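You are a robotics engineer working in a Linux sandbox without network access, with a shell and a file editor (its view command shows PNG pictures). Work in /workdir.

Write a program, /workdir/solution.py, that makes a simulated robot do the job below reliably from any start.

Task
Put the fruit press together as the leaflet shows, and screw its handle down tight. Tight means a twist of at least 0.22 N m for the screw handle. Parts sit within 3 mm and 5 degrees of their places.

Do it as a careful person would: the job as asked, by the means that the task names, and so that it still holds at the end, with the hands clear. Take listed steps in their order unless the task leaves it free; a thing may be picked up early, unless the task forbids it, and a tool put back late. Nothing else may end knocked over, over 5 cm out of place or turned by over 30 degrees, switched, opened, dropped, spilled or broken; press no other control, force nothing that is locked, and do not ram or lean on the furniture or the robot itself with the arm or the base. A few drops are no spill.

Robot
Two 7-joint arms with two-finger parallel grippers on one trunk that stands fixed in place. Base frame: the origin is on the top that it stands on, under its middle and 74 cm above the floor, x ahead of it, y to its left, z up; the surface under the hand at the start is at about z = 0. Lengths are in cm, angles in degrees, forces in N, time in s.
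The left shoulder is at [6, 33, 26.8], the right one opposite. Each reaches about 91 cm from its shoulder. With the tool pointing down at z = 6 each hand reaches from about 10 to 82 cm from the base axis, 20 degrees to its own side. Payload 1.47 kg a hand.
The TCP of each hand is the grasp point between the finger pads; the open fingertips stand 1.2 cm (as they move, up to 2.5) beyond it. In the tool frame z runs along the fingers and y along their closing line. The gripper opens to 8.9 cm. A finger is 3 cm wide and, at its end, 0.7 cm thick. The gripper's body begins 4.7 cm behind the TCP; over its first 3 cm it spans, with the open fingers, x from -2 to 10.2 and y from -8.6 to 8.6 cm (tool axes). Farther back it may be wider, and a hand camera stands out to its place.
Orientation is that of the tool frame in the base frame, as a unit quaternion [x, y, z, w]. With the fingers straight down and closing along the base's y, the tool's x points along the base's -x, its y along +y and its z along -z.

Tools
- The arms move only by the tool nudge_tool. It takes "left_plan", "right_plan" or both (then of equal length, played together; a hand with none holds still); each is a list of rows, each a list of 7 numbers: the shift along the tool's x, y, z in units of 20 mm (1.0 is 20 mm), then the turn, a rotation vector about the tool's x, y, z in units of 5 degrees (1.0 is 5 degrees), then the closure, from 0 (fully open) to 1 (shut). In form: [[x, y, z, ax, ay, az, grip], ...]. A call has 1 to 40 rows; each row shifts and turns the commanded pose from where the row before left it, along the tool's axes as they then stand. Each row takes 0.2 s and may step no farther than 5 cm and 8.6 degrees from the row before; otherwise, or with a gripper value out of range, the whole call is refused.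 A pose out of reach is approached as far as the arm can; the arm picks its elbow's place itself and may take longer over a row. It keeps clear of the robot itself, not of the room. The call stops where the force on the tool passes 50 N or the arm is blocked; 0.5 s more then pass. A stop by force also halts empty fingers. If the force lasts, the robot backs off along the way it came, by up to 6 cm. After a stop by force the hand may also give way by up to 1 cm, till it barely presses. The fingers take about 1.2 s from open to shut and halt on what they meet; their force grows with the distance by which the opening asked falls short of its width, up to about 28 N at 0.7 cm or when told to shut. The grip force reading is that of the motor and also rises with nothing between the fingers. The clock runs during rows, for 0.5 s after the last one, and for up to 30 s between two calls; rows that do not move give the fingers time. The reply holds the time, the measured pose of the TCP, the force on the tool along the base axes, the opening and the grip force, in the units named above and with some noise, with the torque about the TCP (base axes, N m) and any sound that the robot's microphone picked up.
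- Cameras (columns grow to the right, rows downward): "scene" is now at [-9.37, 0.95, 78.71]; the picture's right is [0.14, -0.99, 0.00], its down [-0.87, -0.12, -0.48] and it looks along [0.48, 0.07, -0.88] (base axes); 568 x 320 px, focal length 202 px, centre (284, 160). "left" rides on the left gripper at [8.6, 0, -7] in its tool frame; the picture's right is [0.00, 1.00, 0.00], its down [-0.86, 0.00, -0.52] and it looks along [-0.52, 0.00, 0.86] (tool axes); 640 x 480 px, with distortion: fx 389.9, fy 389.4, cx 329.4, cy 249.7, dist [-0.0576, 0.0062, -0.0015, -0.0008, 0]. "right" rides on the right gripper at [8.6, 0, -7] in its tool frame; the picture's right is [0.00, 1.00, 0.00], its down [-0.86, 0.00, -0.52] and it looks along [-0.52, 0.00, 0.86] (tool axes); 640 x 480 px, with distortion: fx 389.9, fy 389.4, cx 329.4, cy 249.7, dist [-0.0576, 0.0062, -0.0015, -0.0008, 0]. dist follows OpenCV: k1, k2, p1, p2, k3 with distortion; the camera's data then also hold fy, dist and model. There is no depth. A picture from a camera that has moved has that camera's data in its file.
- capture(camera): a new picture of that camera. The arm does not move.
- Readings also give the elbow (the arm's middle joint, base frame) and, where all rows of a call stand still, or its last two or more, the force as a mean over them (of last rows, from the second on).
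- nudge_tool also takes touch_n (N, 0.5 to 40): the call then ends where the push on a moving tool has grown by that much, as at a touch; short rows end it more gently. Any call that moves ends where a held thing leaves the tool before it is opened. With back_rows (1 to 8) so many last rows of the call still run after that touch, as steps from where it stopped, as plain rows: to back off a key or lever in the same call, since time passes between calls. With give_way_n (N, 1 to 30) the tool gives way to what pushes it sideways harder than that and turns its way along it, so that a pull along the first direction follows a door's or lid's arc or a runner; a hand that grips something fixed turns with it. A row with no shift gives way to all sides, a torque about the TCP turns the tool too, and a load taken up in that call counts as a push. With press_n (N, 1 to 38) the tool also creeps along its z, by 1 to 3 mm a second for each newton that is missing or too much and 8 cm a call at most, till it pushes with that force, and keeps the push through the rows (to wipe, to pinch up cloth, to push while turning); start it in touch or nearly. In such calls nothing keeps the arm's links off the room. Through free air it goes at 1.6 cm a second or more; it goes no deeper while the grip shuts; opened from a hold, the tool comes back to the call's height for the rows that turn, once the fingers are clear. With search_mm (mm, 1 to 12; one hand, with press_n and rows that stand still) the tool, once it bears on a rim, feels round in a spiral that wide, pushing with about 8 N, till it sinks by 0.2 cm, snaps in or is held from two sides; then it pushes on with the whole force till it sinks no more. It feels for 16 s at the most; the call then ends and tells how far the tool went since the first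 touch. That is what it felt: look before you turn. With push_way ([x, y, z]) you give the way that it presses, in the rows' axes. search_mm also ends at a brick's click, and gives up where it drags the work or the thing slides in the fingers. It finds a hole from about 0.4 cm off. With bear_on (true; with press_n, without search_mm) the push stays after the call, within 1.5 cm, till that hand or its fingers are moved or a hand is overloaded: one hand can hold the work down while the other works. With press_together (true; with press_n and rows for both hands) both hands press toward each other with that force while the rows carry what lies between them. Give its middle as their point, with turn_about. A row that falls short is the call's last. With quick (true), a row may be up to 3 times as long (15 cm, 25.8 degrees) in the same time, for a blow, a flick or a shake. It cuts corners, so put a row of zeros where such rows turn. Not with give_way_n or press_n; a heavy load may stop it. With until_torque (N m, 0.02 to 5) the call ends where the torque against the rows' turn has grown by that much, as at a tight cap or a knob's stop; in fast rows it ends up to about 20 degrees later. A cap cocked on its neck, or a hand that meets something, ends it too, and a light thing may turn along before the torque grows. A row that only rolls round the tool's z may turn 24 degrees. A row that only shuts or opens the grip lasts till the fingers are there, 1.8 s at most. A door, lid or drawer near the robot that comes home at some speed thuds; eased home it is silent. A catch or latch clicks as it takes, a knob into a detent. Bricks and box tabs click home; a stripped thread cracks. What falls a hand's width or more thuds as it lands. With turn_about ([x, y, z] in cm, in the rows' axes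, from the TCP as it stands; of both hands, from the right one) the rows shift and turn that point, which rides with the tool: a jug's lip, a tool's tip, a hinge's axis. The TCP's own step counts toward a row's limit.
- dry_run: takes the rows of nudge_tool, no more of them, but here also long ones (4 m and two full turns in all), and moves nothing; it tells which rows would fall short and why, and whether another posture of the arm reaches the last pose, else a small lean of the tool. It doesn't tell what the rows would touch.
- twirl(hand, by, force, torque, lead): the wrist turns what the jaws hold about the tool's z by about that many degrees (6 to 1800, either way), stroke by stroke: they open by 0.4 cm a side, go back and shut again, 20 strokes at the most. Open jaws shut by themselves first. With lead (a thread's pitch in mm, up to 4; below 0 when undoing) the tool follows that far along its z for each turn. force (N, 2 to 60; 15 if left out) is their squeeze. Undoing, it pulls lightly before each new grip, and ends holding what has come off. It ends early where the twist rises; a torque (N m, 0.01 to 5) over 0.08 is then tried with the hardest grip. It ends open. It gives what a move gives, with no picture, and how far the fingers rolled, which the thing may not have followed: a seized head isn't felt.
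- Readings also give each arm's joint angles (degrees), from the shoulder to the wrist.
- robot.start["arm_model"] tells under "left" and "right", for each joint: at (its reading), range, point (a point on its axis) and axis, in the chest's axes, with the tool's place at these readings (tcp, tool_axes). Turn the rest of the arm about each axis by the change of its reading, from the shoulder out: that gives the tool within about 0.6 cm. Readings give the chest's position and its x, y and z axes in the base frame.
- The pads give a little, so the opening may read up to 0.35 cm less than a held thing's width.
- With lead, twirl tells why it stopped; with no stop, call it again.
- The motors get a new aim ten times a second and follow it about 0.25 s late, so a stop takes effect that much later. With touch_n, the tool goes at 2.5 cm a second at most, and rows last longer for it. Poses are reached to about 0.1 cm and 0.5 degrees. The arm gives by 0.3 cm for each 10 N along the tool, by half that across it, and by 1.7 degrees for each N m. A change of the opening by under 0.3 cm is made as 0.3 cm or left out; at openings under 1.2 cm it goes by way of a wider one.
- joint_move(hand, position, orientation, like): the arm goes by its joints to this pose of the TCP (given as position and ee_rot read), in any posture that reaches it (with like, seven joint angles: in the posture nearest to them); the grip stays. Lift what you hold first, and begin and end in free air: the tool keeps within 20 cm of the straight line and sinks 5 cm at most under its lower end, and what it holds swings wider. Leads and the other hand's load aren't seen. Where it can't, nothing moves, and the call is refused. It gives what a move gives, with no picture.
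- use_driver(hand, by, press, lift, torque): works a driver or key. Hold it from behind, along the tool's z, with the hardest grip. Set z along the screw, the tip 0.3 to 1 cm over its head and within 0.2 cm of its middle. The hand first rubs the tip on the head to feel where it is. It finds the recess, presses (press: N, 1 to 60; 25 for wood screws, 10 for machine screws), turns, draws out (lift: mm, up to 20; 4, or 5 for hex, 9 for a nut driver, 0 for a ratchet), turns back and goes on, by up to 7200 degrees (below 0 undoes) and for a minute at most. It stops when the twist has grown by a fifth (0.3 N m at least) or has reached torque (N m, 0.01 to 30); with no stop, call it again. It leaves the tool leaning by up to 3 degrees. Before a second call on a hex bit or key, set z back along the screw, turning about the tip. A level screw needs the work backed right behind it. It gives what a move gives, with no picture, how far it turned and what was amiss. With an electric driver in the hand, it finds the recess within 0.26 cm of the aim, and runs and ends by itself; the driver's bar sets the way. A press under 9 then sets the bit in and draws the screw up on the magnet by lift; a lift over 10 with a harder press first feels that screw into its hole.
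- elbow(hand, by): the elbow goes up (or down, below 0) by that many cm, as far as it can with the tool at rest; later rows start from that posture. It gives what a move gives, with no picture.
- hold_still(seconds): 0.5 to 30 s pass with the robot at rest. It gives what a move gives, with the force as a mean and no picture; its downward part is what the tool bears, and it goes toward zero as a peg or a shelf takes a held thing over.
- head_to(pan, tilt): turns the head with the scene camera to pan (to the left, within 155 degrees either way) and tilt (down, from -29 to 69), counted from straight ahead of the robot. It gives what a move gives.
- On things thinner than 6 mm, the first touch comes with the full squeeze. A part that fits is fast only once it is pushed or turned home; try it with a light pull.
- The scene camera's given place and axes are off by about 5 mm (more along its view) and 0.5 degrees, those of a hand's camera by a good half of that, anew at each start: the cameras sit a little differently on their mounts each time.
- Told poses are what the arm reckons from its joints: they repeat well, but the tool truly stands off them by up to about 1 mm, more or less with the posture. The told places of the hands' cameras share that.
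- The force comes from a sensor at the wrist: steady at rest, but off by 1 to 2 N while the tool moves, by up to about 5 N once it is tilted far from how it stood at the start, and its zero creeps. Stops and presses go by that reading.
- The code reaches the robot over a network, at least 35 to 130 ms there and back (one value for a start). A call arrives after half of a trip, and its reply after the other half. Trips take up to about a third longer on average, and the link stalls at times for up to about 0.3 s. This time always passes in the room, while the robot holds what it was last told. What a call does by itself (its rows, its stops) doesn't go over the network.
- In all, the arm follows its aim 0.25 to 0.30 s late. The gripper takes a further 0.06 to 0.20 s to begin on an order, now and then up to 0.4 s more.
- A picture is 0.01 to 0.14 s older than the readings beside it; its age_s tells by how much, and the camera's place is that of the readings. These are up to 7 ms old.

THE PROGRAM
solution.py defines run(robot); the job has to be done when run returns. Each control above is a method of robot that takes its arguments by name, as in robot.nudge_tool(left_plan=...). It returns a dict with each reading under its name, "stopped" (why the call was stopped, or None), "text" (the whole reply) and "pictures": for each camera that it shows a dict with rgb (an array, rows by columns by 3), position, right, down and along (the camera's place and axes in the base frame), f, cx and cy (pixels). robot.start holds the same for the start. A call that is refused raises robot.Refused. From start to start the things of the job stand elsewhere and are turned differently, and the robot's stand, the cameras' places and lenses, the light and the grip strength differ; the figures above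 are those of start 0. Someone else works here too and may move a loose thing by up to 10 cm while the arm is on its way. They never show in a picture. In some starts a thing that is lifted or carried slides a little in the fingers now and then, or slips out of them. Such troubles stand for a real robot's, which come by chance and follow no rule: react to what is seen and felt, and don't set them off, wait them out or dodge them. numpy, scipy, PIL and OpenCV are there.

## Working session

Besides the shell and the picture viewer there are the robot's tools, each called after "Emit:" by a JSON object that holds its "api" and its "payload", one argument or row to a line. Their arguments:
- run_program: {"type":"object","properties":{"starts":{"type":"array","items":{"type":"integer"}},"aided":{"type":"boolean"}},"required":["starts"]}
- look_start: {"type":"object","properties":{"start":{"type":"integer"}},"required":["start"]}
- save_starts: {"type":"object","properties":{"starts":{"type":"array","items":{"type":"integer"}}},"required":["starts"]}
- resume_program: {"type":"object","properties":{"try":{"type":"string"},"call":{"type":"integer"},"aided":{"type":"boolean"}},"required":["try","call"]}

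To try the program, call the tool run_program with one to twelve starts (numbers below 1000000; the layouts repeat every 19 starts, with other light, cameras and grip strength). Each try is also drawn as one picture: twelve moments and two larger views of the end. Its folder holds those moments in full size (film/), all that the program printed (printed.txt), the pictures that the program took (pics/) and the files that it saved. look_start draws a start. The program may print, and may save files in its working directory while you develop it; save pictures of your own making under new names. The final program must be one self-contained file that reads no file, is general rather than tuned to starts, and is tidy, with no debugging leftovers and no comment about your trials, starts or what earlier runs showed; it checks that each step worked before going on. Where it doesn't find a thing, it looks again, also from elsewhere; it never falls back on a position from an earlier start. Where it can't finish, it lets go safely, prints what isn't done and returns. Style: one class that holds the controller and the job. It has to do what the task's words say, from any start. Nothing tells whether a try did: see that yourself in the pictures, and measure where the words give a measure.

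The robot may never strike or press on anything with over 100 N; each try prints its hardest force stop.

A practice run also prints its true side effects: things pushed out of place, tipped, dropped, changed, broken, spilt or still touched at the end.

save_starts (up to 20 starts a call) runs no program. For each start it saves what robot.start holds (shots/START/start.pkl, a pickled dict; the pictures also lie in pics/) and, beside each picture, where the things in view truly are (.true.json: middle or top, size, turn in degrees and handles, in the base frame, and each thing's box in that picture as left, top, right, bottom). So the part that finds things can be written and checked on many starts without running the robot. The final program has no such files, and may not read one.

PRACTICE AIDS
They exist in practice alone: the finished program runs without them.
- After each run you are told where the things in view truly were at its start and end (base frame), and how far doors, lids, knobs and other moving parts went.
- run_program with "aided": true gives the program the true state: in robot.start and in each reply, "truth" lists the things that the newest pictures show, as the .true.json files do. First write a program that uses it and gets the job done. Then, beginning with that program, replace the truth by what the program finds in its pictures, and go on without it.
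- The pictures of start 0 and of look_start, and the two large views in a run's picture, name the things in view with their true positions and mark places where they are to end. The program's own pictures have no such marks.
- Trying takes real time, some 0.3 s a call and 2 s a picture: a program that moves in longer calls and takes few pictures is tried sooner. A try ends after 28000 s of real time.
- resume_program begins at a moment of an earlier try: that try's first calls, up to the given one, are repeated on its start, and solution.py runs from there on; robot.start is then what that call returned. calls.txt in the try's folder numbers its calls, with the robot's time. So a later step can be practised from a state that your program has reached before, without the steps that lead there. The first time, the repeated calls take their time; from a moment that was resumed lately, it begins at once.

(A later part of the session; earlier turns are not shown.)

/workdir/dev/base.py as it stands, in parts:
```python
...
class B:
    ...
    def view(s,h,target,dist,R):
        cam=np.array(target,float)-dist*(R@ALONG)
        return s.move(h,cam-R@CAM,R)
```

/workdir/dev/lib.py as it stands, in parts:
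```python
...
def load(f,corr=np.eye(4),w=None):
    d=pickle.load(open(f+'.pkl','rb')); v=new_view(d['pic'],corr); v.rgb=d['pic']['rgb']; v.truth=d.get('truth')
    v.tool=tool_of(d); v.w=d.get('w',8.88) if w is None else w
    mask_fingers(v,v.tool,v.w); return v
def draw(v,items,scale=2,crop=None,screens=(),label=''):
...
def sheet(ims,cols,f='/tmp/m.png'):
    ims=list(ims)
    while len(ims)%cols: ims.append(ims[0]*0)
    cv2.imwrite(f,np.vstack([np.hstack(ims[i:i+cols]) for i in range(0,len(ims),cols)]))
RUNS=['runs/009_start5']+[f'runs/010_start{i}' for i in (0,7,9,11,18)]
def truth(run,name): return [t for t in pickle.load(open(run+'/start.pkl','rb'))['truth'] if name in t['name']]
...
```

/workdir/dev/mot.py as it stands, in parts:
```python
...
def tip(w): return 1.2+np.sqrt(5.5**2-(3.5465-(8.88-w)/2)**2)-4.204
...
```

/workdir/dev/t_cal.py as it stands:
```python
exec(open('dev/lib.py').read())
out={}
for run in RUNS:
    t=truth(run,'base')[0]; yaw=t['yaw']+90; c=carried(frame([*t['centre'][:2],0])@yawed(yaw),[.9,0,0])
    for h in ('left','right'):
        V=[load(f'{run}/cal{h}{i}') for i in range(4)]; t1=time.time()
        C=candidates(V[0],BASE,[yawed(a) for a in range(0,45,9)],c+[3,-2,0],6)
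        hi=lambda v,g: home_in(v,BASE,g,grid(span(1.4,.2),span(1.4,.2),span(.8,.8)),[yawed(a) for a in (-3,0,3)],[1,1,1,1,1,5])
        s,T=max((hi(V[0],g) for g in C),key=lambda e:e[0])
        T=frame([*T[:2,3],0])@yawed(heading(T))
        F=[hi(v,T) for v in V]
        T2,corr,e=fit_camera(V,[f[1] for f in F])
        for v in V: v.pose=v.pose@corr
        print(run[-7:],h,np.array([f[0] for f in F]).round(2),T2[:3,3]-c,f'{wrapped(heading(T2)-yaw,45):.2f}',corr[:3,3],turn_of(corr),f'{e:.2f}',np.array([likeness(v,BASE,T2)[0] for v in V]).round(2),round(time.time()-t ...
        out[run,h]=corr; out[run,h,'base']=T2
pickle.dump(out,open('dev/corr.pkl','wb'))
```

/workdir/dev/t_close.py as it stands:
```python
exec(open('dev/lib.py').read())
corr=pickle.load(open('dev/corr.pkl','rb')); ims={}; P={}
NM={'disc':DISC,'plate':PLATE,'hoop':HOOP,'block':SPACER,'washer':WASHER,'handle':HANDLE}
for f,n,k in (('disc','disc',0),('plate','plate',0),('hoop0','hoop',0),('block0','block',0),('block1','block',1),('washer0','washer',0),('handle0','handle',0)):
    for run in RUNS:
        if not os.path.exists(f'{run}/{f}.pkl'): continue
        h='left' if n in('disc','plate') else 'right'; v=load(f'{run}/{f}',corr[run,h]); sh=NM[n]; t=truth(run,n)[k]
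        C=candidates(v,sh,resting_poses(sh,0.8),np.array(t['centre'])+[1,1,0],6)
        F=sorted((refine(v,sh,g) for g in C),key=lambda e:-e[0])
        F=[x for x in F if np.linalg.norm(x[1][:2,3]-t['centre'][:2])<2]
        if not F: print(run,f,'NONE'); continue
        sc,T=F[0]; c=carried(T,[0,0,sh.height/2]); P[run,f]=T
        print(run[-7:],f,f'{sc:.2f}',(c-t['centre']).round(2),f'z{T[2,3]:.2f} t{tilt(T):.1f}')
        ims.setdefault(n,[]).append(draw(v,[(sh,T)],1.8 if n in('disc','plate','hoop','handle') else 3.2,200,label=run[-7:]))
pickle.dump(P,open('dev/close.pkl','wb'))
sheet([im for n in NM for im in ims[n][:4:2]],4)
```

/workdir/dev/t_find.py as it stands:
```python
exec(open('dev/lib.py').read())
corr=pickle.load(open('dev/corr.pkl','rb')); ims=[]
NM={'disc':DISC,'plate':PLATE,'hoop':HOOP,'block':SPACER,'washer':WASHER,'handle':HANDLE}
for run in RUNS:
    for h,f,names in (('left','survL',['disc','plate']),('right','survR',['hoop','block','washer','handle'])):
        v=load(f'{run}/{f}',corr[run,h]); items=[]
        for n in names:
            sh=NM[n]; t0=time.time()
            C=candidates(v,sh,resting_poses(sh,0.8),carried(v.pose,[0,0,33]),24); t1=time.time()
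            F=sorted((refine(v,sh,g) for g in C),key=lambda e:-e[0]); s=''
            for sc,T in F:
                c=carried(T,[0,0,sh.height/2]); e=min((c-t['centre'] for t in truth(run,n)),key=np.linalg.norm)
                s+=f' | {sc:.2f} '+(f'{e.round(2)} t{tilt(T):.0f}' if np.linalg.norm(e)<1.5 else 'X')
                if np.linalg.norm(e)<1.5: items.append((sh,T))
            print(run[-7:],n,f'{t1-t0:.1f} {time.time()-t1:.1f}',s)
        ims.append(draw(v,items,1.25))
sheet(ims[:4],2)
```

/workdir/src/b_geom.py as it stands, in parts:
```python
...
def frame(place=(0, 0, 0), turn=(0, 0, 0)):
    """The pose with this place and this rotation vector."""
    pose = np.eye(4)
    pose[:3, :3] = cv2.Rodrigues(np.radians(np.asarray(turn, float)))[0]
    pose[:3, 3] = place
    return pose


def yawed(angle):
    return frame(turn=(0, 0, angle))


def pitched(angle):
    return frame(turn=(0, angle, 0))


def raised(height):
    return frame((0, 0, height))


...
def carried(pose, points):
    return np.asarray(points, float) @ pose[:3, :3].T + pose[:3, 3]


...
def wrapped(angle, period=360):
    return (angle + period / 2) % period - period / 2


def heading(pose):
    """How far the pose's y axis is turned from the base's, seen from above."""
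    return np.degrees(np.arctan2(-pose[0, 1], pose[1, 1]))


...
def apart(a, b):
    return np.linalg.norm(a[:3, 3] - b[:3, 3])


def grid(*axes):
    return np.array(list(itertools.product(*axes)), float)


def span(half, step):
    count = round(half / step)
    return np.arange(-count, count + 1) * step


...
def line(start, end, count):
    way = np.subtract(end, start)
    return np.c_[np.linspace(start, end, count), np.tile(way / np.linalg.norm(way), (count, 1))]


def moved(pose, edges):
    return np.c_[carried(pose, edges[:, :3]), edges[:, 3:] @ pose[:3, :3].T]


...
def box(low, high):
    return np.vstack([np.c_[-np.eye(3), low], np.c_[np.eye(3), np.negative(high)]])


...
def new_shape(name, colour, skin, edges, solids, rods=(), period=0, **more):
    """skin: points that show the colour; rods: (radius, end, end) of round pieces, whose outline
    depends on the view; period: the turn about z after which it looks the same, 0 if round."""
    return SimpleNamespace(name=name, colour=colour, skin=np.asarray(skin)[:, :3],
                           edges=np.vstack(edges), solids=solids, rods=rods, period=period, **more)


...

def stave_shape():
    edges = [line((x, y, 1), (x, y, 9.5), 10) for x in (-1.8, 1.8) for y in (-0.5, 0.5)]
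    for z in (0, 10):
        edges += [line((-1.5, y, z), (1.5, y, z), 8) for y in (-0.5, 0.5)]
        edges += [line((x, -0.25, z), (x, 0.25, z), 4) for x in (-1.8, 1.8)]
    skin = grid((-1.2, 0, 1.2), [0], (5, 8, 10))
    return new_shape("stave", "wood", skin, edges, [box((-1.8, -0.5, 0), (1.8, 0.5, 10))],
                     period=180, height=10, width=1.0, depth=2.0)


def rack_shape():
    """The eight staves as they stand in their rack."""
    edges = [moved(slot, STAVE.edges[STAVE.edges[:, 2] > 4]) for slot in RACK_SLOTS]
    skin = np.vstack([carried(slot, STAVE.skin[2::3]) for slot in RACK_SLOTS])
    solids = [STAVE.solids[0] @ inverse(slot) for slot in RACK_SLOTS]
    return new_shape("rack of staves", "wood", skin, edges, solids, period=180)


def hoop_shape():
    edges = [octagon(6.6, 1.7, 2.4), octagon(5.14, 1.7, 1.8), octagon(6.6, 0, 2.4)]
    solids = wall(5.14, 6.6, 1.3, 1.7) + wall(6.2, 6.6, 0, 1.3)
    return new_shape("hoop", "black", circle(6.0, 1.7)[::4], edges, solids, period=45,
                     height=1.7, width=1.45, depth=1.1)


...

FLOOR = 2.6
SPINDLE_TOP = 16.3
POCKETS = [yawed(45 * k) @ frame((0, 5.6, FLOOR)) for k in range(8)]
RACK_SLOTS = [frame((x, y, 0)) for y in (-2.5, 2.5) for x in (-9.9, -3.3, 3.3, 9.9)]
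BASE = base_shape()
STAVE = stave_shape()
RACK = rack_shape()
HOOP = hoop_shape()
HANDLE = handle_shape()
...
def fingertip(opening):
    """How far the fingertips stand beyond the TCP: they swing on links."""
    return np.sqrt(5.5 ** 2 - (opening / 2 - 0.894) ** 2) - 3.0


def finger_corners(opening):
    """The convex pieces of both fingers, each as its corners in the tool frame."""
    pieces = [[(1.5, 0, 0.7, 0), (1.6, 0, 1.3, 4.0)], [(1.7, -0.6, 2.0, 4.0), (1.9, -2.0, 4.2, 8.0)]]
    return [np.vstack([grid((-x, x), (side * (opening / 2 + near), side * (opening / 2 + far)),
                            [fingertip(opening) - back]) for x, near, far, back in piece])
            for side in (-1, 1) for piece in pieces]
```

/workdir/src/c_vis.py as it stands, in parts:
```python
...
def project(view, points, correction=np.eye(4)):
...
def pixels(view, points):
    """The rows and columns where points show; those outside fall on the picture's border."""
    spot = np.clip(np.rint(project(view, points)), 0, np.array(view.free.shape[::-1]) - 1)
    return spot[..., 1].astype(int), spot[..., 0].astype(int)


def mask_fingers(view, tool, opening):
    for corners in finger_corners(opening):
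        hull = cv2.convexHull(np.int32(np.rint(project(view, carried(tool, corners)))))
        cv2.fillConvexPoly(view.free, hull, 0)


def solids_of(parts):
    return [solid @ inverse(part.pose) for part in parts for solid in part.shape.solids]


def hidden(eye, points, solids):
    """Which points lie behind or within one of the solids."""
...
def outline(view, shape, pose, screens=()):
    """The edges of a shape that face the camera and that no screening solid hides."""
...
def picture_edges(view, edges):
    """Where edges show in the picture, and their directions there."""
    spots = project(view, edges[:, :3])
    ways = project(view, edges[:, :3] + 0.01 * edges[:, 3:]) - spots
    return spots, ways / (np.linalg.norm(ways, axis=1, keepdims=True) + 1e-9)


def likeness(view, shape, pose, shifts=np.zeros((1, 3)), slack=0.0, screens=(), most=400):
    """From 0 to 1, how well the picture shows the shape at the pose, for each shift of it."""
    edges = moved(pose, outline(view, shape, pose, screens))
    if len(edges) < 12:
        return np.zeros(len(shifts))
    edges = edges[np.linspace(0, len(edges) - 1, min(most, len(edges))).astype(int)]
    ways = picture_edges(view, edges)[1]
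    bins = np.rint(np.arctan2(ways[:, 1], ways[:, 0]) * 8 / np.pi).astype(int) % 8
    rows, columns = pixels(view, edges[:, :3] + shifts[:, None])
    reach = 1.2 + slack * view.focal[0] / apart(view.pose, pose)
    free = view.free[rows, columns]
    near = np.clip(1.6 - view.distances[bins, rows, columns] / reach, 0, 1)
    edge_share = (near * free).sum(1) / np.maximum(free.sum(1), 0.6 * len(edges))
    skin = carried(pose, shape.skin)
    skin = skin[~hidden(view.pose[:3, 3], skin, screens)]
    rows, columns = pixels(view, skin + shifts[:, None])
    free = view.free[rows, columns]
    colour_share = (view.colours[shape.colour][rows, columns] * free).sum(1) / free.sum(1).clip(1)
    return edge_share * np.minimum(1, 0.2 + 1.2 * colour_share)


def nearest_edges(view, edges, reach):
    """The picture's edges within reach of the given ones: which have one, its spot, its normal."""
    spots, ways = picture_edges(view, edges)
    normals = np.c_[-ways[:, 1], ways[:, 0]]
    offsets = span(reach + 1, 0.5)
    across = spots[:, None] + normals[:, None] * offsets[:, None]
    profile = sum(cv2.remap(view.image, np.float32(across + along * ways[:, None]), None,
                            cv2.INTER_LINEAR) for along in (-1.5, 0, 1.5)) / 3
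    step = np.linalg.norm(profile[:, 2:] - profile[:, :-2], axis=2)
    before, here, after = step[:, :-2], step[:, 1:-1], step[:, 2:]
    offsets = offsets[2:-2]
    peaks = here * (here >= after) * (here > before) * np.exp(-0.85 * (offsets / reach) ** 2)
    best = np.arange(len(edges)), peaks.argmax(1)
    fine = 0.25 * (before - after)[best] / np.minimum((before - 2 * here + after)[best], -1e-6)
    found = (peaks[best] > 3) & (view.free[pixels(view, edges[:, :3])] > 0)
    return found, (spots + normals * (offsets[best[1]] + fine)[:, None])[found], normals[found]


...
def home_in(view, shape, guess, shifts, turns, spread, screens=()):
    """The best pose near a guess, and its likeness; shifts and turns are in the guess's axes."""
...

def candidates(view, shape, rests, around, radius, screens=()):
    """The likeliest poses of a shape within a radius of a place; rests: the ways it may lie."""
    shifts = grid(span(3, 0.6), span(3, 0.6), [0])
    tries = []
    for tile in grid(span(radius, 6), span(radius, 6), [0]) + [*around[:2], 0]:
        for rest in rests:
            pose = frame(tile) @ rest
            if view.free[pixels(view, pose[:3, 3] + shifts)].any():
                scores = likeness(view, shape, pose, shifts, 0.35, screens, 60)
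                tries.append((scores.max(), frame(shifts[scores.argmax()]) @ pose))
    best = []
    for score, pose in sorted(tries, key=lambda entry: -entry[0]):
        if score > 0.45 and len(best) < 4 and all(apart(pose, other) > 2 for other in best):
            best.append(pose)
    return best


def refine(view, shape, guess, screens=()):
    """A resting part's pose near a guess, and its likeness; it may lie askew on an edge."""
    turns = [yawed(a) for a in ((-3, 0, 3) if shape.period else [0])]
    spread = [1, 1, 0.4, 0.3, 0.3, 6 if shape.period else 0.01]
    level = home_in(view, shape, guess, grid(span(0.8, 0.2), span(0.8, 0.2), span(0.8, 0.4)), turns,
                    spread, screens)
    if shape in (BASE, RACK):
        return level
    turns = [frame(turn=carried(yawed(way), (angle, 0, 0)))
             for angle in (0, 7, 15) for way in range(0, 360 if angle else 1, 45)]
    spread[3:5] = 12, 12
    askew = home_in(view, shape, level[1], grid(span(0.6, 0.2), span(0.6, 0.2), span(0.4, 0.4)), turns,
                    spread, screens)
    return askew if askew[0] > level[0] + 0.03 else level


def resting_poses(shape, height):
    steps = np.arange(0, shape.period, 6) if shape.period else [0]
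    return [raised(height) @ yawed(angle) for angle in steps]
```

View /tmp/m.png

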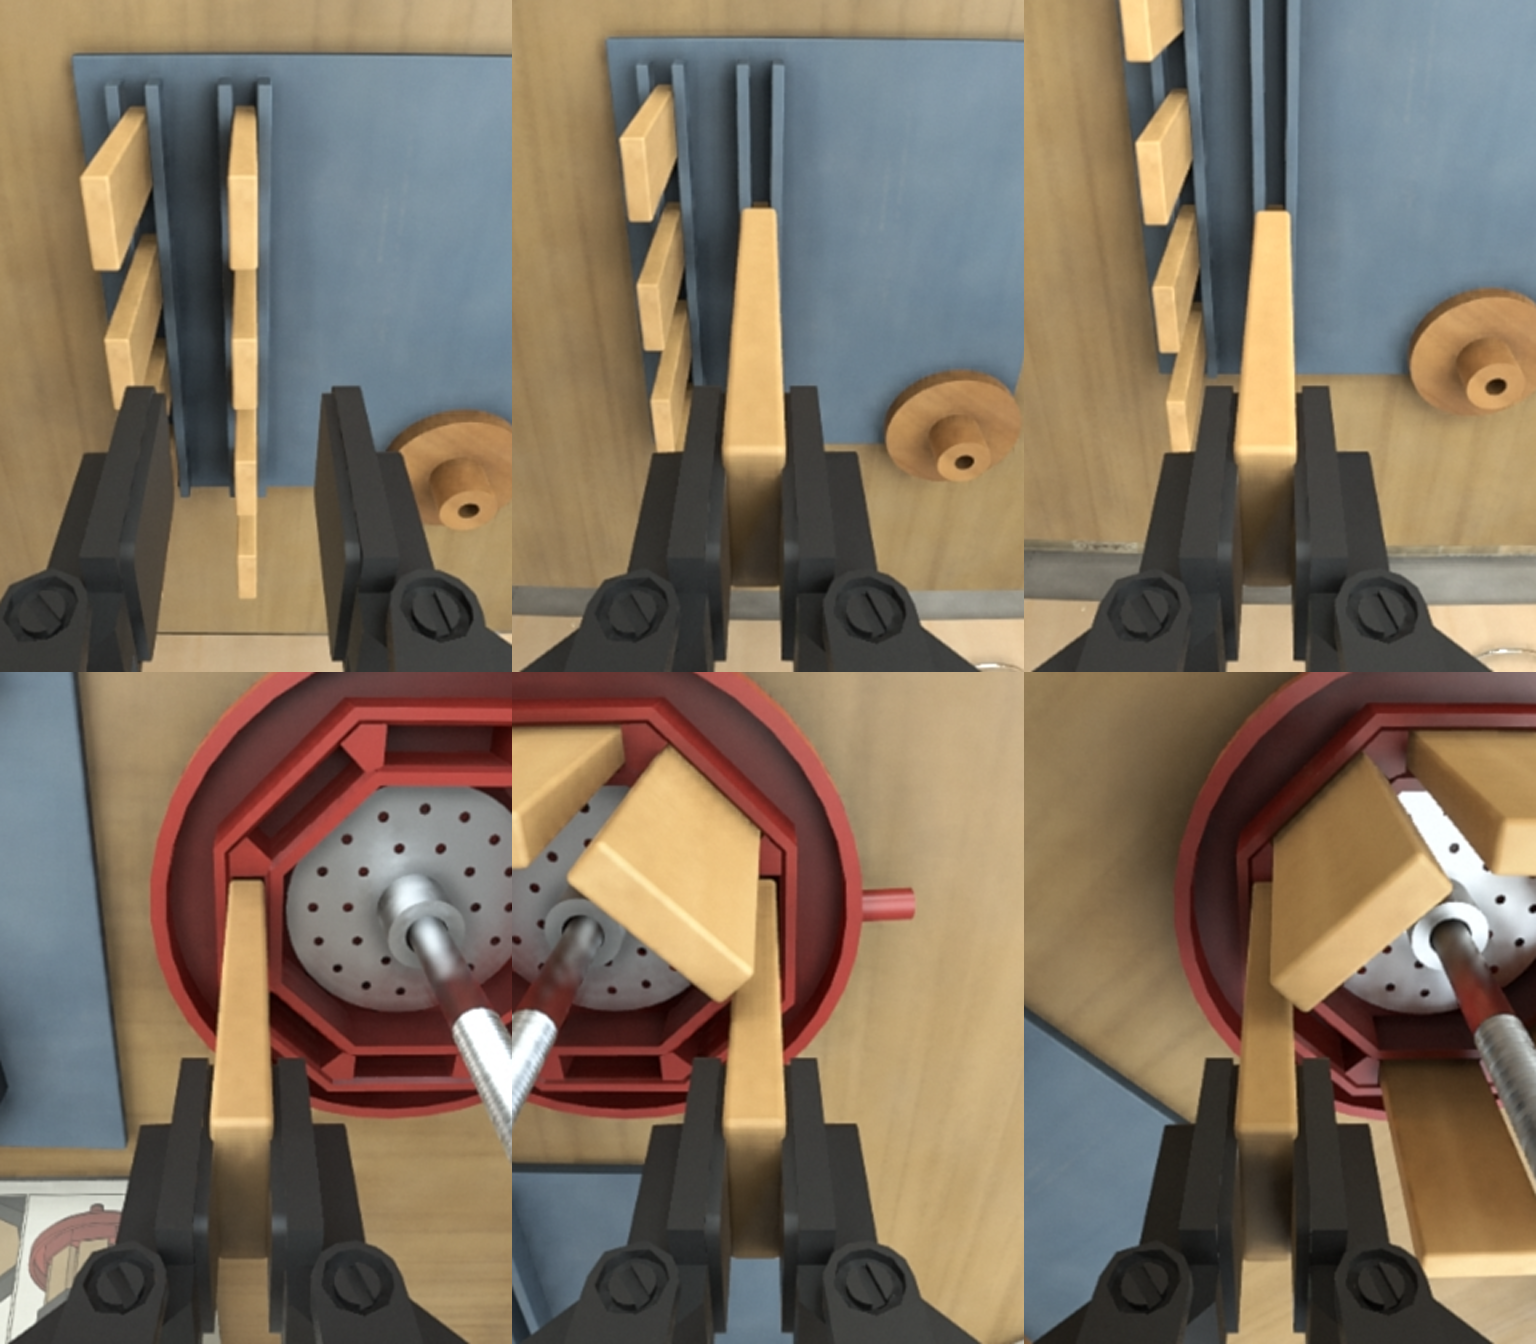

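```bash
cd /workdir
cat dev/e5.py; tail -n 32 runs/007_start3/log.txt | cut -c1-260; grep -h "search\|felt\|sank" runs/004_start3/log.txt | cut -c1-330 | head -5; grep -i -m3 "touch" runs/004_start3/log.txt | cut -c1-330
```

```text
def run(robot):
    b=B(robot); L,Rt='left','right'
    b.grip[Rt]=1-5/8.92
    c=np.array([33.40,-4.20,0])
    def roll(deg,st=10,**kw):
        n=int(np.ceil(abs(deg)/st)); b.call(Rt,[[0,0,0,0,0,deg/n/5,b.grip[Rt]]]*n,f'roll{deg}',**kw)
        t=[x for x in b.last['truth'] if 'handle' in x['name'] or 'base' in x['name']]
        log('    ',[(x['centre'],x['yaw'],x['tilt']) for x in t], b.last['right_joint angles'][6], np.degrees(np.arctan2(b.pose(Rt)[1][1,1],b.pose(Rt)[1][0,1]))-90)
    z=18.5
    b.move(Rt,c+z*Z,Rz(2)@DOWN); b.jaw(Rt,0)
    for k in range(10):
        roll(180,press_n=3,until_torque=0.25)
        if b.last['stopped']: break
        z=b.pose(Rt)[0][2]
        b.jaw(Rt,5.0); b.shift(Rt,2.5*Z); b.move(Rt,c+(z+2.5)*Z,Rz(-90)@DOWN);b.move(Rt,c+(z+2.5)*Z,Rz(2)@DOWN); b.move(Rt,c+z*Z,Rz(2)@DOWN); b.jaw(Rt,0)
    b.last=robot.hold_still(seconds=1); b.note(Rt,'hold')
    for k in range(14):
        roll(3)
        if abs(b.last['right_moment'][2])>0.8: break
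    b.snap(Rt,'tight')
    b.jaw(Rt,5.0); b.shift(Rt,8*Z); b.snap(Rt,'end')
     [([32.5, -4.2, 8.2], -88.0, 0), ([33.4, -4.2, 16.0], 2.0, 0)] 41.5 -177.5942934628274
45 hold right p [33.38, -4.14, 18.01] F [0.5, 0.9, -0.2] M [0.1, 0.0, 0.0] w 3.4 27.7 t 552.4
46 roll3 right p [33.37, -4.14, 18.0] F [0.2, -0.1, -0.2] M [-0.01, 0.0, 0.31] w 3.4 28.0 t 553.2
     [([32.5, -4.2, 8.2], -88.0, 0), ([33.4, -4.2, 16.0], 0.0, 0)] 44.0 -180.11493437499718
47 roll3 right p [33.37, -4.14, 18.0] F [0.1, 0.0, -0.4] M [0.0, 0.01, 0.26] w 3.4 28.4 t 554.0
     [([32.5, -4.2, 8.2], -88.0, 0), ([33.4, -4.2, 16.0], 0.0, 0)] 46.9 -183.09353889255172
48 roll3 right p [33.36, -4.13, 18.0] F [0.1, -0.2, -0.1] M [0.03, 0.01, 0.21] w 3.37 27.3 t 554.8
     [([32.5, -4.2, 8.2], -88.0, 0), ([33.4, -4.2, 16.0], 0.0, 0)] 50.0 -186.18840821035118
49 roll3 right p [33.36, -4.13, 18.0] F [0.2, 0.0, -0.4] M [0.03, 0.01, 0.15] w 3.37 27.9 t 555.5
     [([32.5, -4.2, 8.2], -88.0, 0), ([33.4, -4.2, 16.0], 0.0, 0)] 53.1 -189.40388069734175
50 roll3 right p [33.37, -4.13, 18.0] F [0.0, 0.1, -0.1] M [-0.01, -0.02, 0.06] w 3.31 28.0 t 556.3
     [([32.5, -4.2, 8.2], -88.0, 0), ([33.4, -4.2, 16.0], 0.0, 0)] 56.3 -192.743878917616
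51 roll3 right p [33.36, -4.13, 18.0] F [0.0, -0.4, -0.3] M [0.05, -0.02, 0.35] w 3.28 27.7 t 557.1
     [([32.5, -4.2, 8.2], -88.0, 0), ([33.4, -4.2, 16.0], 0.0, 0)] 58.6 -194.94671231786745
52 roll3 right p [33.35, -4.13, 18.0] F [0.0, -0.3, -0.4] M [0.01, -0.02, 0.37] w 3.28 27.9 t 557.9
     [([32.5, -4.2, 8.2], -88.0, 0), ([33.4, -4.2, 16.0], -2.0, 0)] 61.4 -197.83191559428911
53 roll3 right p [33.34, -4.12, 18.0] F [-0.2, -0.4, -0.2] M [0.04, -0.05, 0.45] w 3.28 27.9 t 558.7
     [([32.5, -4.2, 8.2], -88.0, 0), ([33.4, -4.2, 16.0], -5.0, 0)] 64.4 -200.86620757943018
54 roll3 right p [33.35, -4.12, 18.0] F [0.6, -0.2, -0.4] M [-0.02, -0.01, 0.51] w 3.31 27.8 t 559.5
     [([32.5, -4.2, 8.2], -88.0, 0), ([33.4, -4.2, 16.0], -7.0, 0)] 67.1 -203.54104607128858
55 roll3 right p [33.33, -4.11, 18.0] F [-0.3, -0.1, 0.0] M [-0.01, 0.02, 0.5] w 3.31 27.9 t 560.3
     [([32.5, -4.2, 8.2], -88.0, 0), ([33.4, -4.2, 16.0], -7.0, 0)] 70.2 -206.82224360544956
56 roll3 right p [33.31, -4.1, 17.97] F [-2.4, -0.5, 0.5] M [0.07, 0.0, 0.4] w 3.37 27.7 t 561.1
     [([32.5, -4.2, 8.2], -88.0, 0), ([33.4, -4.2, 16.0], -7.0, 0)] 73.3 -210.01789569393068
57 roll3 right p [33.38, -4.18, 17.98] F [-0.4, -1.2, -0.1] M [0.04, 0.01, 0.34] w 3.4 28.1 t 561.9
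     [([32.5, -4.2, 8.2], -88.0, 0), ([33.4, -4.2, 16.0], -7.0, 0)] 76.3 -213.2447044278357
58 roll3 right p [33.34, -4.15, 17.98] F [-0.9, 0.5, -0.2] M [0.0, 0.02, 0.32] w 3.4 28.2 t 562.7
     [([32.5, -4.2, 8.2], -88.0, 0), ([33.4, -4.2, 16.0], -7.0, 0)] 79.2 -216.10880118503485
59 roll3 right p [33.37, -4.17, 17.98] F [-0.1, -0.6, -0.3] M [0.05, -0.03, 0.28] w 3.4 28.1 t 563.5
     [([32.5, -4.2, 8.2], -88.0, 0), ([33.4, -4.2, 16.0], -7.0, 0)] 81.9 -218.8989545974752
61 jaw right p [33.37, -4.17, 17.98] F [0.1, 0.0, -0.5] M [0.03, 0.02, -0.01] w 4.97 0.0 t 564.8
62 move 8.000 0.00 right p [33.35, -4.11, 26.0] F [0.1, -0.3, -0.8] M [0.06, 0.01, 0.0] w 4.97 0.1 t 565.8
98 search left p [27.74, -4.37, 12.88] F [0.2, 0.4, 0.2] M [-0.02, 0.0, 0.0] w 1.01 27.9 t 125.2 stopped in row 3 (left hand): it sank and bears again, or is held from two sides; the commanded pose is now the measured one the left tool went since the first touch: [-0.07, 0.07, -1.89] stopped in row 3 (left hand): it sank and bea
115 search left p [39.03, -4.05, 12.79] F [-0.8, 0.9, 6.4] M [0.07, -0.03, 0.01] w 1.01 28.1 t 161.5  the left tool went since the first touch: [0.0, 0.14, -0.08]
132 search left p [29.33, -0.58, 12.85] F [-0.3, 0.2, 0.7] M [0.05, 0.02, 0.03] w 1.01 28.1 t 186.4 stopped in row 3 (left hand): it sank and bears again, or is held from two sides; the commanded pose is now the measured one the left tool went since the first touch: [-0.05, -0.08, -1.87] stopped in row 3 (left hand): it sank and
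149 search left p [37.21, -0.11, 12.84] F [-1.3, -1.9, 8.1] M [-0.21, 0.01, -0.03] w 1.01 27.9 t 223.6  the left tool went since the first touch: [-0.02, 0.11, -0.05]
98 search left p [27.74, -4.37, 12.88] F [0.2, 0.4, 0.2] M [-0.02, 0.0, 0.0] w 1.01 27.9 t 125.2 stopped in row 3 (left hand): it sank and bears again, or is held from two sides; the commanded pose is now the measured one the left tool went since the first touch: [-0.07, 0.07, -1.89] stopped in row 3 (left hand): it sank and bea
115 search left p [39.03, -4.05, 12.79] F [-0.8, 0.9, 6.4] M [0.07, -0.03, 0.01] w 1.01 28.1 t 161.5  the left tool went since the first touch: [0.0, 0.14, -0.08]
132 search left p [29.33, -0.58, 12.85] F [-0.3, 0.2, 0.7] M [0.05, 0.02, 0.03] w 1.01 28.1 t 186.4 stopped in row 3 (left hand): it sank and bears again, or is held from two sides; the commanded pose is now the measured one the left tool went since the first touch: [-0.05, -0.08, -1.87] stopped in row 3 (left hand): it sank and
```

```bash
cd /workdir && python3 - <<'EOF'
s=open('src/b_geom.py').read()
a=s.index('def rack_shape'); b=s.index('def hoop_shape'); s=s[:a]+s[b:]
s=s.replace("RACK_SLOTS = [frame((x, y, 0)) for y in (-2.5, 2.5) for x in (-9.9, -3.3, 3.3, 9.9)]\n","").replace("RACK = rack_shape()\n","")
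a=s.index('def stave_shape'); b=s.index('def hoop_shape')
s=s[:a]+'''def stave_shape():
    edges = [line((x, y, 1), (x, y, 9.5), 10) for x in (-1.77, 1.77) for y in (-0.49, 0.49)]
    for z in (0.03, 9.97):
        edges += [line((-1.5, y, z), (1.5, y, z), 8) for y in (-0.49, 0.49)]
        edges += [line((x, -0.3, z), (x, 0.3, z), 6) for x in (-1.77, 1.77)]
    skin = grid((-1.2, 0, 1.2), [0], (6, 8, 10))
    return new_shape("stave", "wood", skin, edges, [box((-1.78, -0.5, 0.02), (1.78, 0.5, 9.98))],
                     period=180, height=10, width=1.0, depth=2.0)


'''+s[b:]
a=s.index('def finger_corners')
s=s[:a]+'''def finger_section(opening, side, back):
    """Points round a finger in the tool frame, this far behind its tip."""
    half = np.interp(back, (2, 8), (1.5, 1.9))
    thickness = np.interp(back, (0, 2, 4, 8), (0.7, 1.3, 1.9, 4.2))
    return grid((-half, 0, half), side * (opening / 2 + np.array([0, thickness / 2, thickness])),
                [fingertip(opening) - back])


def gripper_points(opening):
    """Points on the fingers, the body, the camera and the wrist, in the tool frame."""
    fingers = [finger_section(opening, side, back) for side in (-1, 1) for back in range(9)]
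    return np.vstack(fingers + [grid(span(2, 1), span(5, 1), (-4.7, -6, -7.5)),
                                grid(np.arange(3.2, 10.3), span(3, 1), (-4.7, -8)),
                                grid(span(4.5, 1.5), span(4.5, 1.5), (-10, -14))])


def clearance(points, solids):
    return min((points @ planes[:, :3].T + planes[:, 3]).max(1).min() for planes in solids)

'''
s=s.replace("FLOOR = 2.6\n","SIDES = {\"left\": 1, \"right\": -1}\nDOWN = pitched(180)\nMAT = 0.8\nFLOOR = 2.6\n").replace("SPINDLE_TOP = 16.3\n","SPINDLE_TOP = 16.3\nALOFT = 19.5\n")
open('src/b_geom.py','w').write(s)

s=open('src/c_vis.py').read()
a=s.index('def mask_fingers'); b=s.index('def solids_of')
s=s[:a]+'''def mask_fingers(view, tool, opening):
    for side, backs in itertools.product((-1, 1), ((0, 2), (2, 4), (4, 8))):
        piece = np.vstack([finger_section(opening, side, back) for back in backs])
        hull = cv2.convexHull(np.int32(np.rint(project(view, carried(tool, piece)))))
        cv2.fillConvexPoly(view.free, hull, 0)


'''+s[b:]
a=s.index('def likeness'); b=s.index('def nearest_edges')
s=s[:a]+'''def likeness(view, shape, pose, shifts=np.zeros((1, 3)), slack=0.0, screens=(), most=400):
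    """From 0 to 1, how well the picture shows the shape at the pose, for each shift of it."""
    skin = carried(pose, shape.skin)
    rows, columns = pixels(view, skin[~hidden(view.pose[:3, 3], skin, screens)] + shifts[:, None])
    free = view.free[rows, columns]
    colour_share = (view.colours[shape.colour][rows, columns] * free).sum(1) / free.sum(1).clip(1)
    edges = moved(pose, outline(view, shape, pose, screens)) if colour_share.max() > 0.2 else []
    if len(edges) < 12:
        return np.zeros(len(shifts))
    edges = edges[np.linspace(0, len(edges) - 1, min(most, len(edges))).astype(int)]
    ways = picture_edges(view, edges)[1]
    bins = np.rint(np.arctan2(ways[:, 1], ways[:, 0]) * 8 / np.pi).astype(int) % 8
    rows, columns = pixels(view, edges[:, :3] + shifts[:, None])
    reach = 1.2 + slack * view.focal[0] / apart(view.pose, pose)
    free = view.free[rows, columns]
    near = np.clip(1.6 - view.distances[bins, rows, columns] / reach, 0, 1)
    edge_share = (near * free).sum(1) / np.maximum(free.sum(1), 0.6 * len(edges))
    return edge_share * np.minimum(1, 0.2 + 1.2 * colour_share)


'''+s[b:]
a=s.index('def candidates')
s=s[:a]+'''def refine(view, shape, guess, screens=()):
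    """A resting part's pose near a guess, and its likeness; it may lie askew on an edge."""
    turns = [yawed(angle) for angle in ((-4, 0, 4) if shape.period else [0])]
    depth = 0.1 if shape is STAVE else 0.8
    spread = [1, 1, depth / 2, 0.3, 0.3, 6]
    level = home_in(view, shape, guess, grid(span(0.8, 0.2), span(0.8, 0.2), span(depth, 0.4)),
                    turns, spread, screens)
    if shape in (BASE, STAVE) or level[0] < 0.3:
        return level
    turns = [frame(turn=carried(yawed(way), (angle, 0, 0)))
             for angle in (0, 7, 15) for way in range(0, 360 if angle else 1, 45)]
    spread[3:5] = 12, 12
    askew = home_in(view, shape, level[1], grid(span(0.6, 0.2), span(0.6, 0.2), span(0.4, 0.4)),
                    turns, spread, screens)
    return askew if askew[0] > level[0] + 0.05 else level


def spot_all(view, shape, around, radius, most, screens=()):
    """Up to so many poses at which the picture shows the shape, within a radius of a place."""
    shifts = grid(span(3, 0.6), span(3, 0.6), [0])
    turns = np.arange(0, shape.period, 7.5) if shape.period else [0]
    rests = [raised(0 if shape is BASE else MAT) @ yawed(angle) for angle in turns]
    tries = []
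    for tile in grid(span(radius, 6), span(radius, 6), [0]) + [*around[:2], 0]:
        if view.free[pixels(view, tile + shifts + rests[0][:3, 3] + shape.skin.mean(0))].any():
            for rest in rests:
                scores = likeness(view, shape, frame(tile) @ rest, shifts, 0.35, screens, 60)
                tries.append((scores.max(), frame(tile + shifts[scores.argmax()]) @ rest))
    guesses = distinct(tries, 0.45, 1.5)[:2 * most + 3]
    return distinct([refine(view, shape, guess, screens) for guess in guesses], SEEN, 3)[:most]


def distinct(rated, least, spacing):
    """The poses rated above the least, best first, without those too near a better one."""
    kept = []
    for score, pose in sorted(rated, key=lambda entry: -entry[0]):
        if score > least and all(apart(pose, other) > spacing for other in kept):
            kept.append(pose)
    return kept

'''
open('src/c_vis.py','w').write(s)
s=open('src/b_geom.py').read().replace("ALOFT = 19.5\n","ALOFT = 19.5\nSEEN = 0.62\n"); open('src/b_geom.py','w').write(s)
EOF
cat > dev/t_rack.py <<'EOF'
exec(open('dev/lib.py').read())
corr=pickle.load(open('dev/corr.pkl','rb')); ims=[]; SEEN=0.4
for run in RUNS:
    ts=truth(run,'stave'); c=np.mean([t['centre'] for t in ts],0)
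    for f in ('rack0','rack1','survL'):
        v=load(f'{run}/{f}',corr[run,'left']); t0=time.time()
        C=spot_all(v,STAVE,carried(v.pose,[0,0,30]),24,10); o=[]
        for T in C:
            e=min((carried(T,[0,0,5])-t['centre'] for t in ts),key=np.linalg.norm); ne=np.linalg.norm(e)
            o.append(f'{likeness(v,STAVE,T)[0]*100:.0f}'+(f'({ne*10:.0f},{wrapped(heading(T)-ts[0]["yaw"],180):.0f})' if ne<1 else 'X'))
        print(run[-7:],f,f'{time.time()-t0:.1f}',*o)
EOF
python3 dev/t_rack.py
```

```text
_start5 rack0 2.5 94(1,0) 92(1,-0) 84(0,0) 78(1,-1) 78(0,-0) 77(0,2) 71X 70X 58X 54X
_start5 rack1 4.0 79(1,-1) 78(0,-1) 77(1,-1) 77(0,-1) 74(1,-1) 74(2,-1) 73(1,-1) 70(1,-1) 59X 51X
_start5 survL 3.2 84(0,-0) 81(0,-0) 81(0,-1) 76(1,-0) 69(0,-0) 65(1,1) 62(0,-0) 61(1,4) 55X 50X
_start0 rack0 3.0 89(1,0) 82(0,-0) 76(0,-0) 76(1,-0) 75(0,-0) 73(1,0) 72(0,0) 64X 42X
_start0 rack1 3.2 76(1,-1) 74(1,0) 73(1,2) 71(0,-2) 71(0,-1) 66(0,-1) 66(1,1) 42X
_start0 survL 1.9 85(1,0) 74(6,21) 73(1,2) 70(1,1) 68(1,2) 63X 61X 51X 42X 42X
_start7 rack0 2.1 84(0,-1) 84(1,-0) 83(0,0) 82(0,-0) 81(1,-0) 80(1,-0) 76(1,-0) 54X 53X
_start7 rack1 2.1 80(1,0) 78(1,-2) 76(1,-1) 75(1,-1) 73(2,-1) 72(1,-2) 72(1,-1) 68X 55X 55X
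_start7 survL 1.8 83(1,-1) 70(2,-1) 70X 64(1,6) 58(8,16) 48X 46X
_start9 rack0 2.0 92(1,-0) 88(1,0) 87(1,0) 85(1,-1) 80(2,0) 80(1,-1) 74(1,-0) 68X 48(4,17)
_start9 rack1 1.9 86(2,-0) 80(2,-0) 75(3,-0) 71(3,-0) 67(2,0) 66(2,9) 66(3,-4) 47X 44(2,16)
_start9 survL 1.9 84(1,-1) 71(2,-0) 70(2,6) 62X 61X 55(1,25) 44X 43X 42X 41X
start11 rack0 2.0 91(0,-0) 84(0,-1) 82(1,-1) 82(0,-0) 77(1,-1) 74(0,0) 62(8,0) 60X 43X
start11 rack1 2.1 85(1,1) 75(1,-1) 74(0,-2) 72(1,0) 72(1,-2) 71(1,0) 68(0,-2) 44X 42(5,-26)
start11 survL 1.8 84(1,-1) 84(1,0) 78(6,23) 60X 52X 46X 44X 40X
start18 rack0 2.1 87(2,1) 83(1,-0) 79(1,-0) 76(1,-1) 75(1,0) 73(1,0) 70(1,0) 64X
start18 rack1 2.1 83(1,1) 76(1,0) 75(0,-1) 74(0,-1) 73(1,-1) 72(0,-2) 71(0,1) 63(0,0) 41X
start18 survL 1.8 76(1,-1) 75(1,0) 71(1,0) 66(1,-2) 57X 55(1,4) 48X 44X 43X
```

```bash
cd /workdir && python3 - <<'EOF'
s=open('src/c_vis.py').read()
a=s.index('    guesses = distinct(')
s=s[:a]+'''    guesses = []
    for score, pose in sorted(tries, key=lambda entry: -entry[0]):
        if score > 0.45 and all(apart(pose, other) > 1.5 for other in guesses):
            guesses.append(pose)
    poses = [refine(view, shape, guess, screens)[1] for guess in guesses[:2 * most + 3]]
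    rest_of_view = SimpleNamespace(**{**vars(view), "free": view.free.copy()})
    found = []
    while poses and len(found) < most:
        scores = [likeness(rest_of_view, shape, pose, screens=screens)[0] for pose in poses]
        if max(scores) < SEEN:
            break
        found.append(poses.pop(np.argmax(scores)))
        mask(rest_of_view, carried(found[-1], shape.edges[:, :3]))
    return found

'''
a=s.index('def mask_fingers'); b=s.index('def solids_of')
s=s[:a]+'''def mask(view, points):
    """Leaves what these points enclose in the picture out of all fitting."""
    hull = cv2.convexHull(np.int32(np.rint(project(view, points))))
    cv2.fillConvexPoly(view.free, hull, 0)
    cv2.polylines(view.free, [hull], True, 0, 2)


def mask_fingers(view, tool, opening):
    for side, backs in itertools.product((-1, 1), ((0, 2), (2, 4), (4, 8))):
        mask(view, carried(tool, np.vstack([finger_section(opening, side, back) for back in backs])))


'''+s[b:]
open('src/c_vis.py','w').write(s)
EOF
sed -i 's/SEEN=0.4/SEEN=0.55/' dev/t_rack.py; python3 dev/t_rack.py
```

```text
_start5 rack0 2.5 94(1,0) 92(1,-0) 84(0,0) 78(1,-1) 78(0,-0) 77(0,2) 72X
_start5 rack1 2.0 79(1,-1) 78(0,-1) 77(1,-1) 77(0,-1) 74(1,-1) 74(2,-1) 73(1,-1) 70(1,-1) 59X
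_start5 survL 1.9 84(0,-0) 81(0,-0) 81(0,-1) 69(0,-0) 76(1,-0) 65(1,1) 62(0,-0) 55X
_start0 rack0 2.5 89(1,0) 82(0,-0) 76(0,-0) 76(1,-0) 75(0,-0) 73(1,0) 72(0,0)
_start0 rack1 3.0 76(1,-1) 74(1,0) 71(0,-2) 66(1,1) 73(1,2) 71(0,-1) 66(0,-1)
_start0 survL 2.2 85(1,0) 68(1,2) 74(6,21) 73(1,2) 63X
_start7 rack0 2.5 84(0,-1) 82(0,-0) 80(1,-0) 84(1,-0) 83(0,0) 76(1,-0) 81(1,-0)
_start7 rack1 3.6 80(1,0) 78(1,-2) 76(1,-1) 75(1,-1) 73(2,-1) 72(1,-2) 72(1,-1) 71X
_start7 survL 2.5 83(1,-1) 78(2,0) 70(2,-1) 70X 57(2,1)
_start9 rack0 2.6 92(1,-0) 88(1,0) 80(2,0) 87(1,0) 85(1,-1) 80(1,-1) 74(1,-0)
_start9 rack1 2.1 86(2,-0) 75(3,-0) 80(2,-0) 71(3,-0) 67(2,0) 66(3,-4) 66(2,9)
_start9 survL 1.9 84(1,-1) 71(2,-0) 70(2,6) 62X
start11 rack0 2.0 91(0,-0) 84(0,-1) 77(1,-1) 82(1,-1) 82(0,-0) 74(0,0) 62(8,0)
start11 rack1 2.0 85(1,1) 71(1,0) 75(1,-1) 74(0,-2) 72(1,-2) 67(0,-2) 72(1,0) 44X
start11 survL 1.9 84(1,-1) 84(1,0) 78(6,23) 60X
start18 rack0 2.0 87(2,1) 83(1,-0) 79(1,-0) 76(1,-1) 75(1,0) 73(1,0) 70(1,0)
start18 rack1 2.0 83(1,1) 76(1,0) 75(0,-1) 74(0,-1) 73(1,-1) 72(0,-2) 71(0,1) 63(0,0)
start18 survL 1.8 76(1,-1) 75(1,0) 71(1,0) 66(1,-2) 58(1,6)
```

```bash
cd /workdir && cat > dev/t_x.py <<'EOF'
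exec(open('dev/lib.py').read())
corr=pickle.load(open('dev/corr.pkl','rb')); ims=[]; SEEN=0.55
for r,f in ((0,'rack0'),(0,'rack1'),(1,'survL'),(2,'rack1'),(2,'survL'),(3,'survL'),(4,'survL'),(3,'rack1')):
    run=RUNS[r]; ts=truth(run,'stave'); v=load(f'{run}/{f}',corr[run,'left'])
    for T in spot_all(v,STAVE,carried(v.pose,[0,0,30]),24,10):
        e=min((carried(T,[0,0,5])-t['centre'] for t in ts),key=np.linalg.norm); ne=np.linalg.norm(e)
        if ne>.45 or abs(wrapped(heading(T)-ts[0]["yaw"],180))>8: ims.append(draw(v,[(STAVE,T)],1.5,150,label=f'{r}{f} {likeness(v,STAVE,T)[0]:.2f}'))
sheet(ims[:10],5)
EOF
python3 dev/t_x.py
```

```text
(no output)
```

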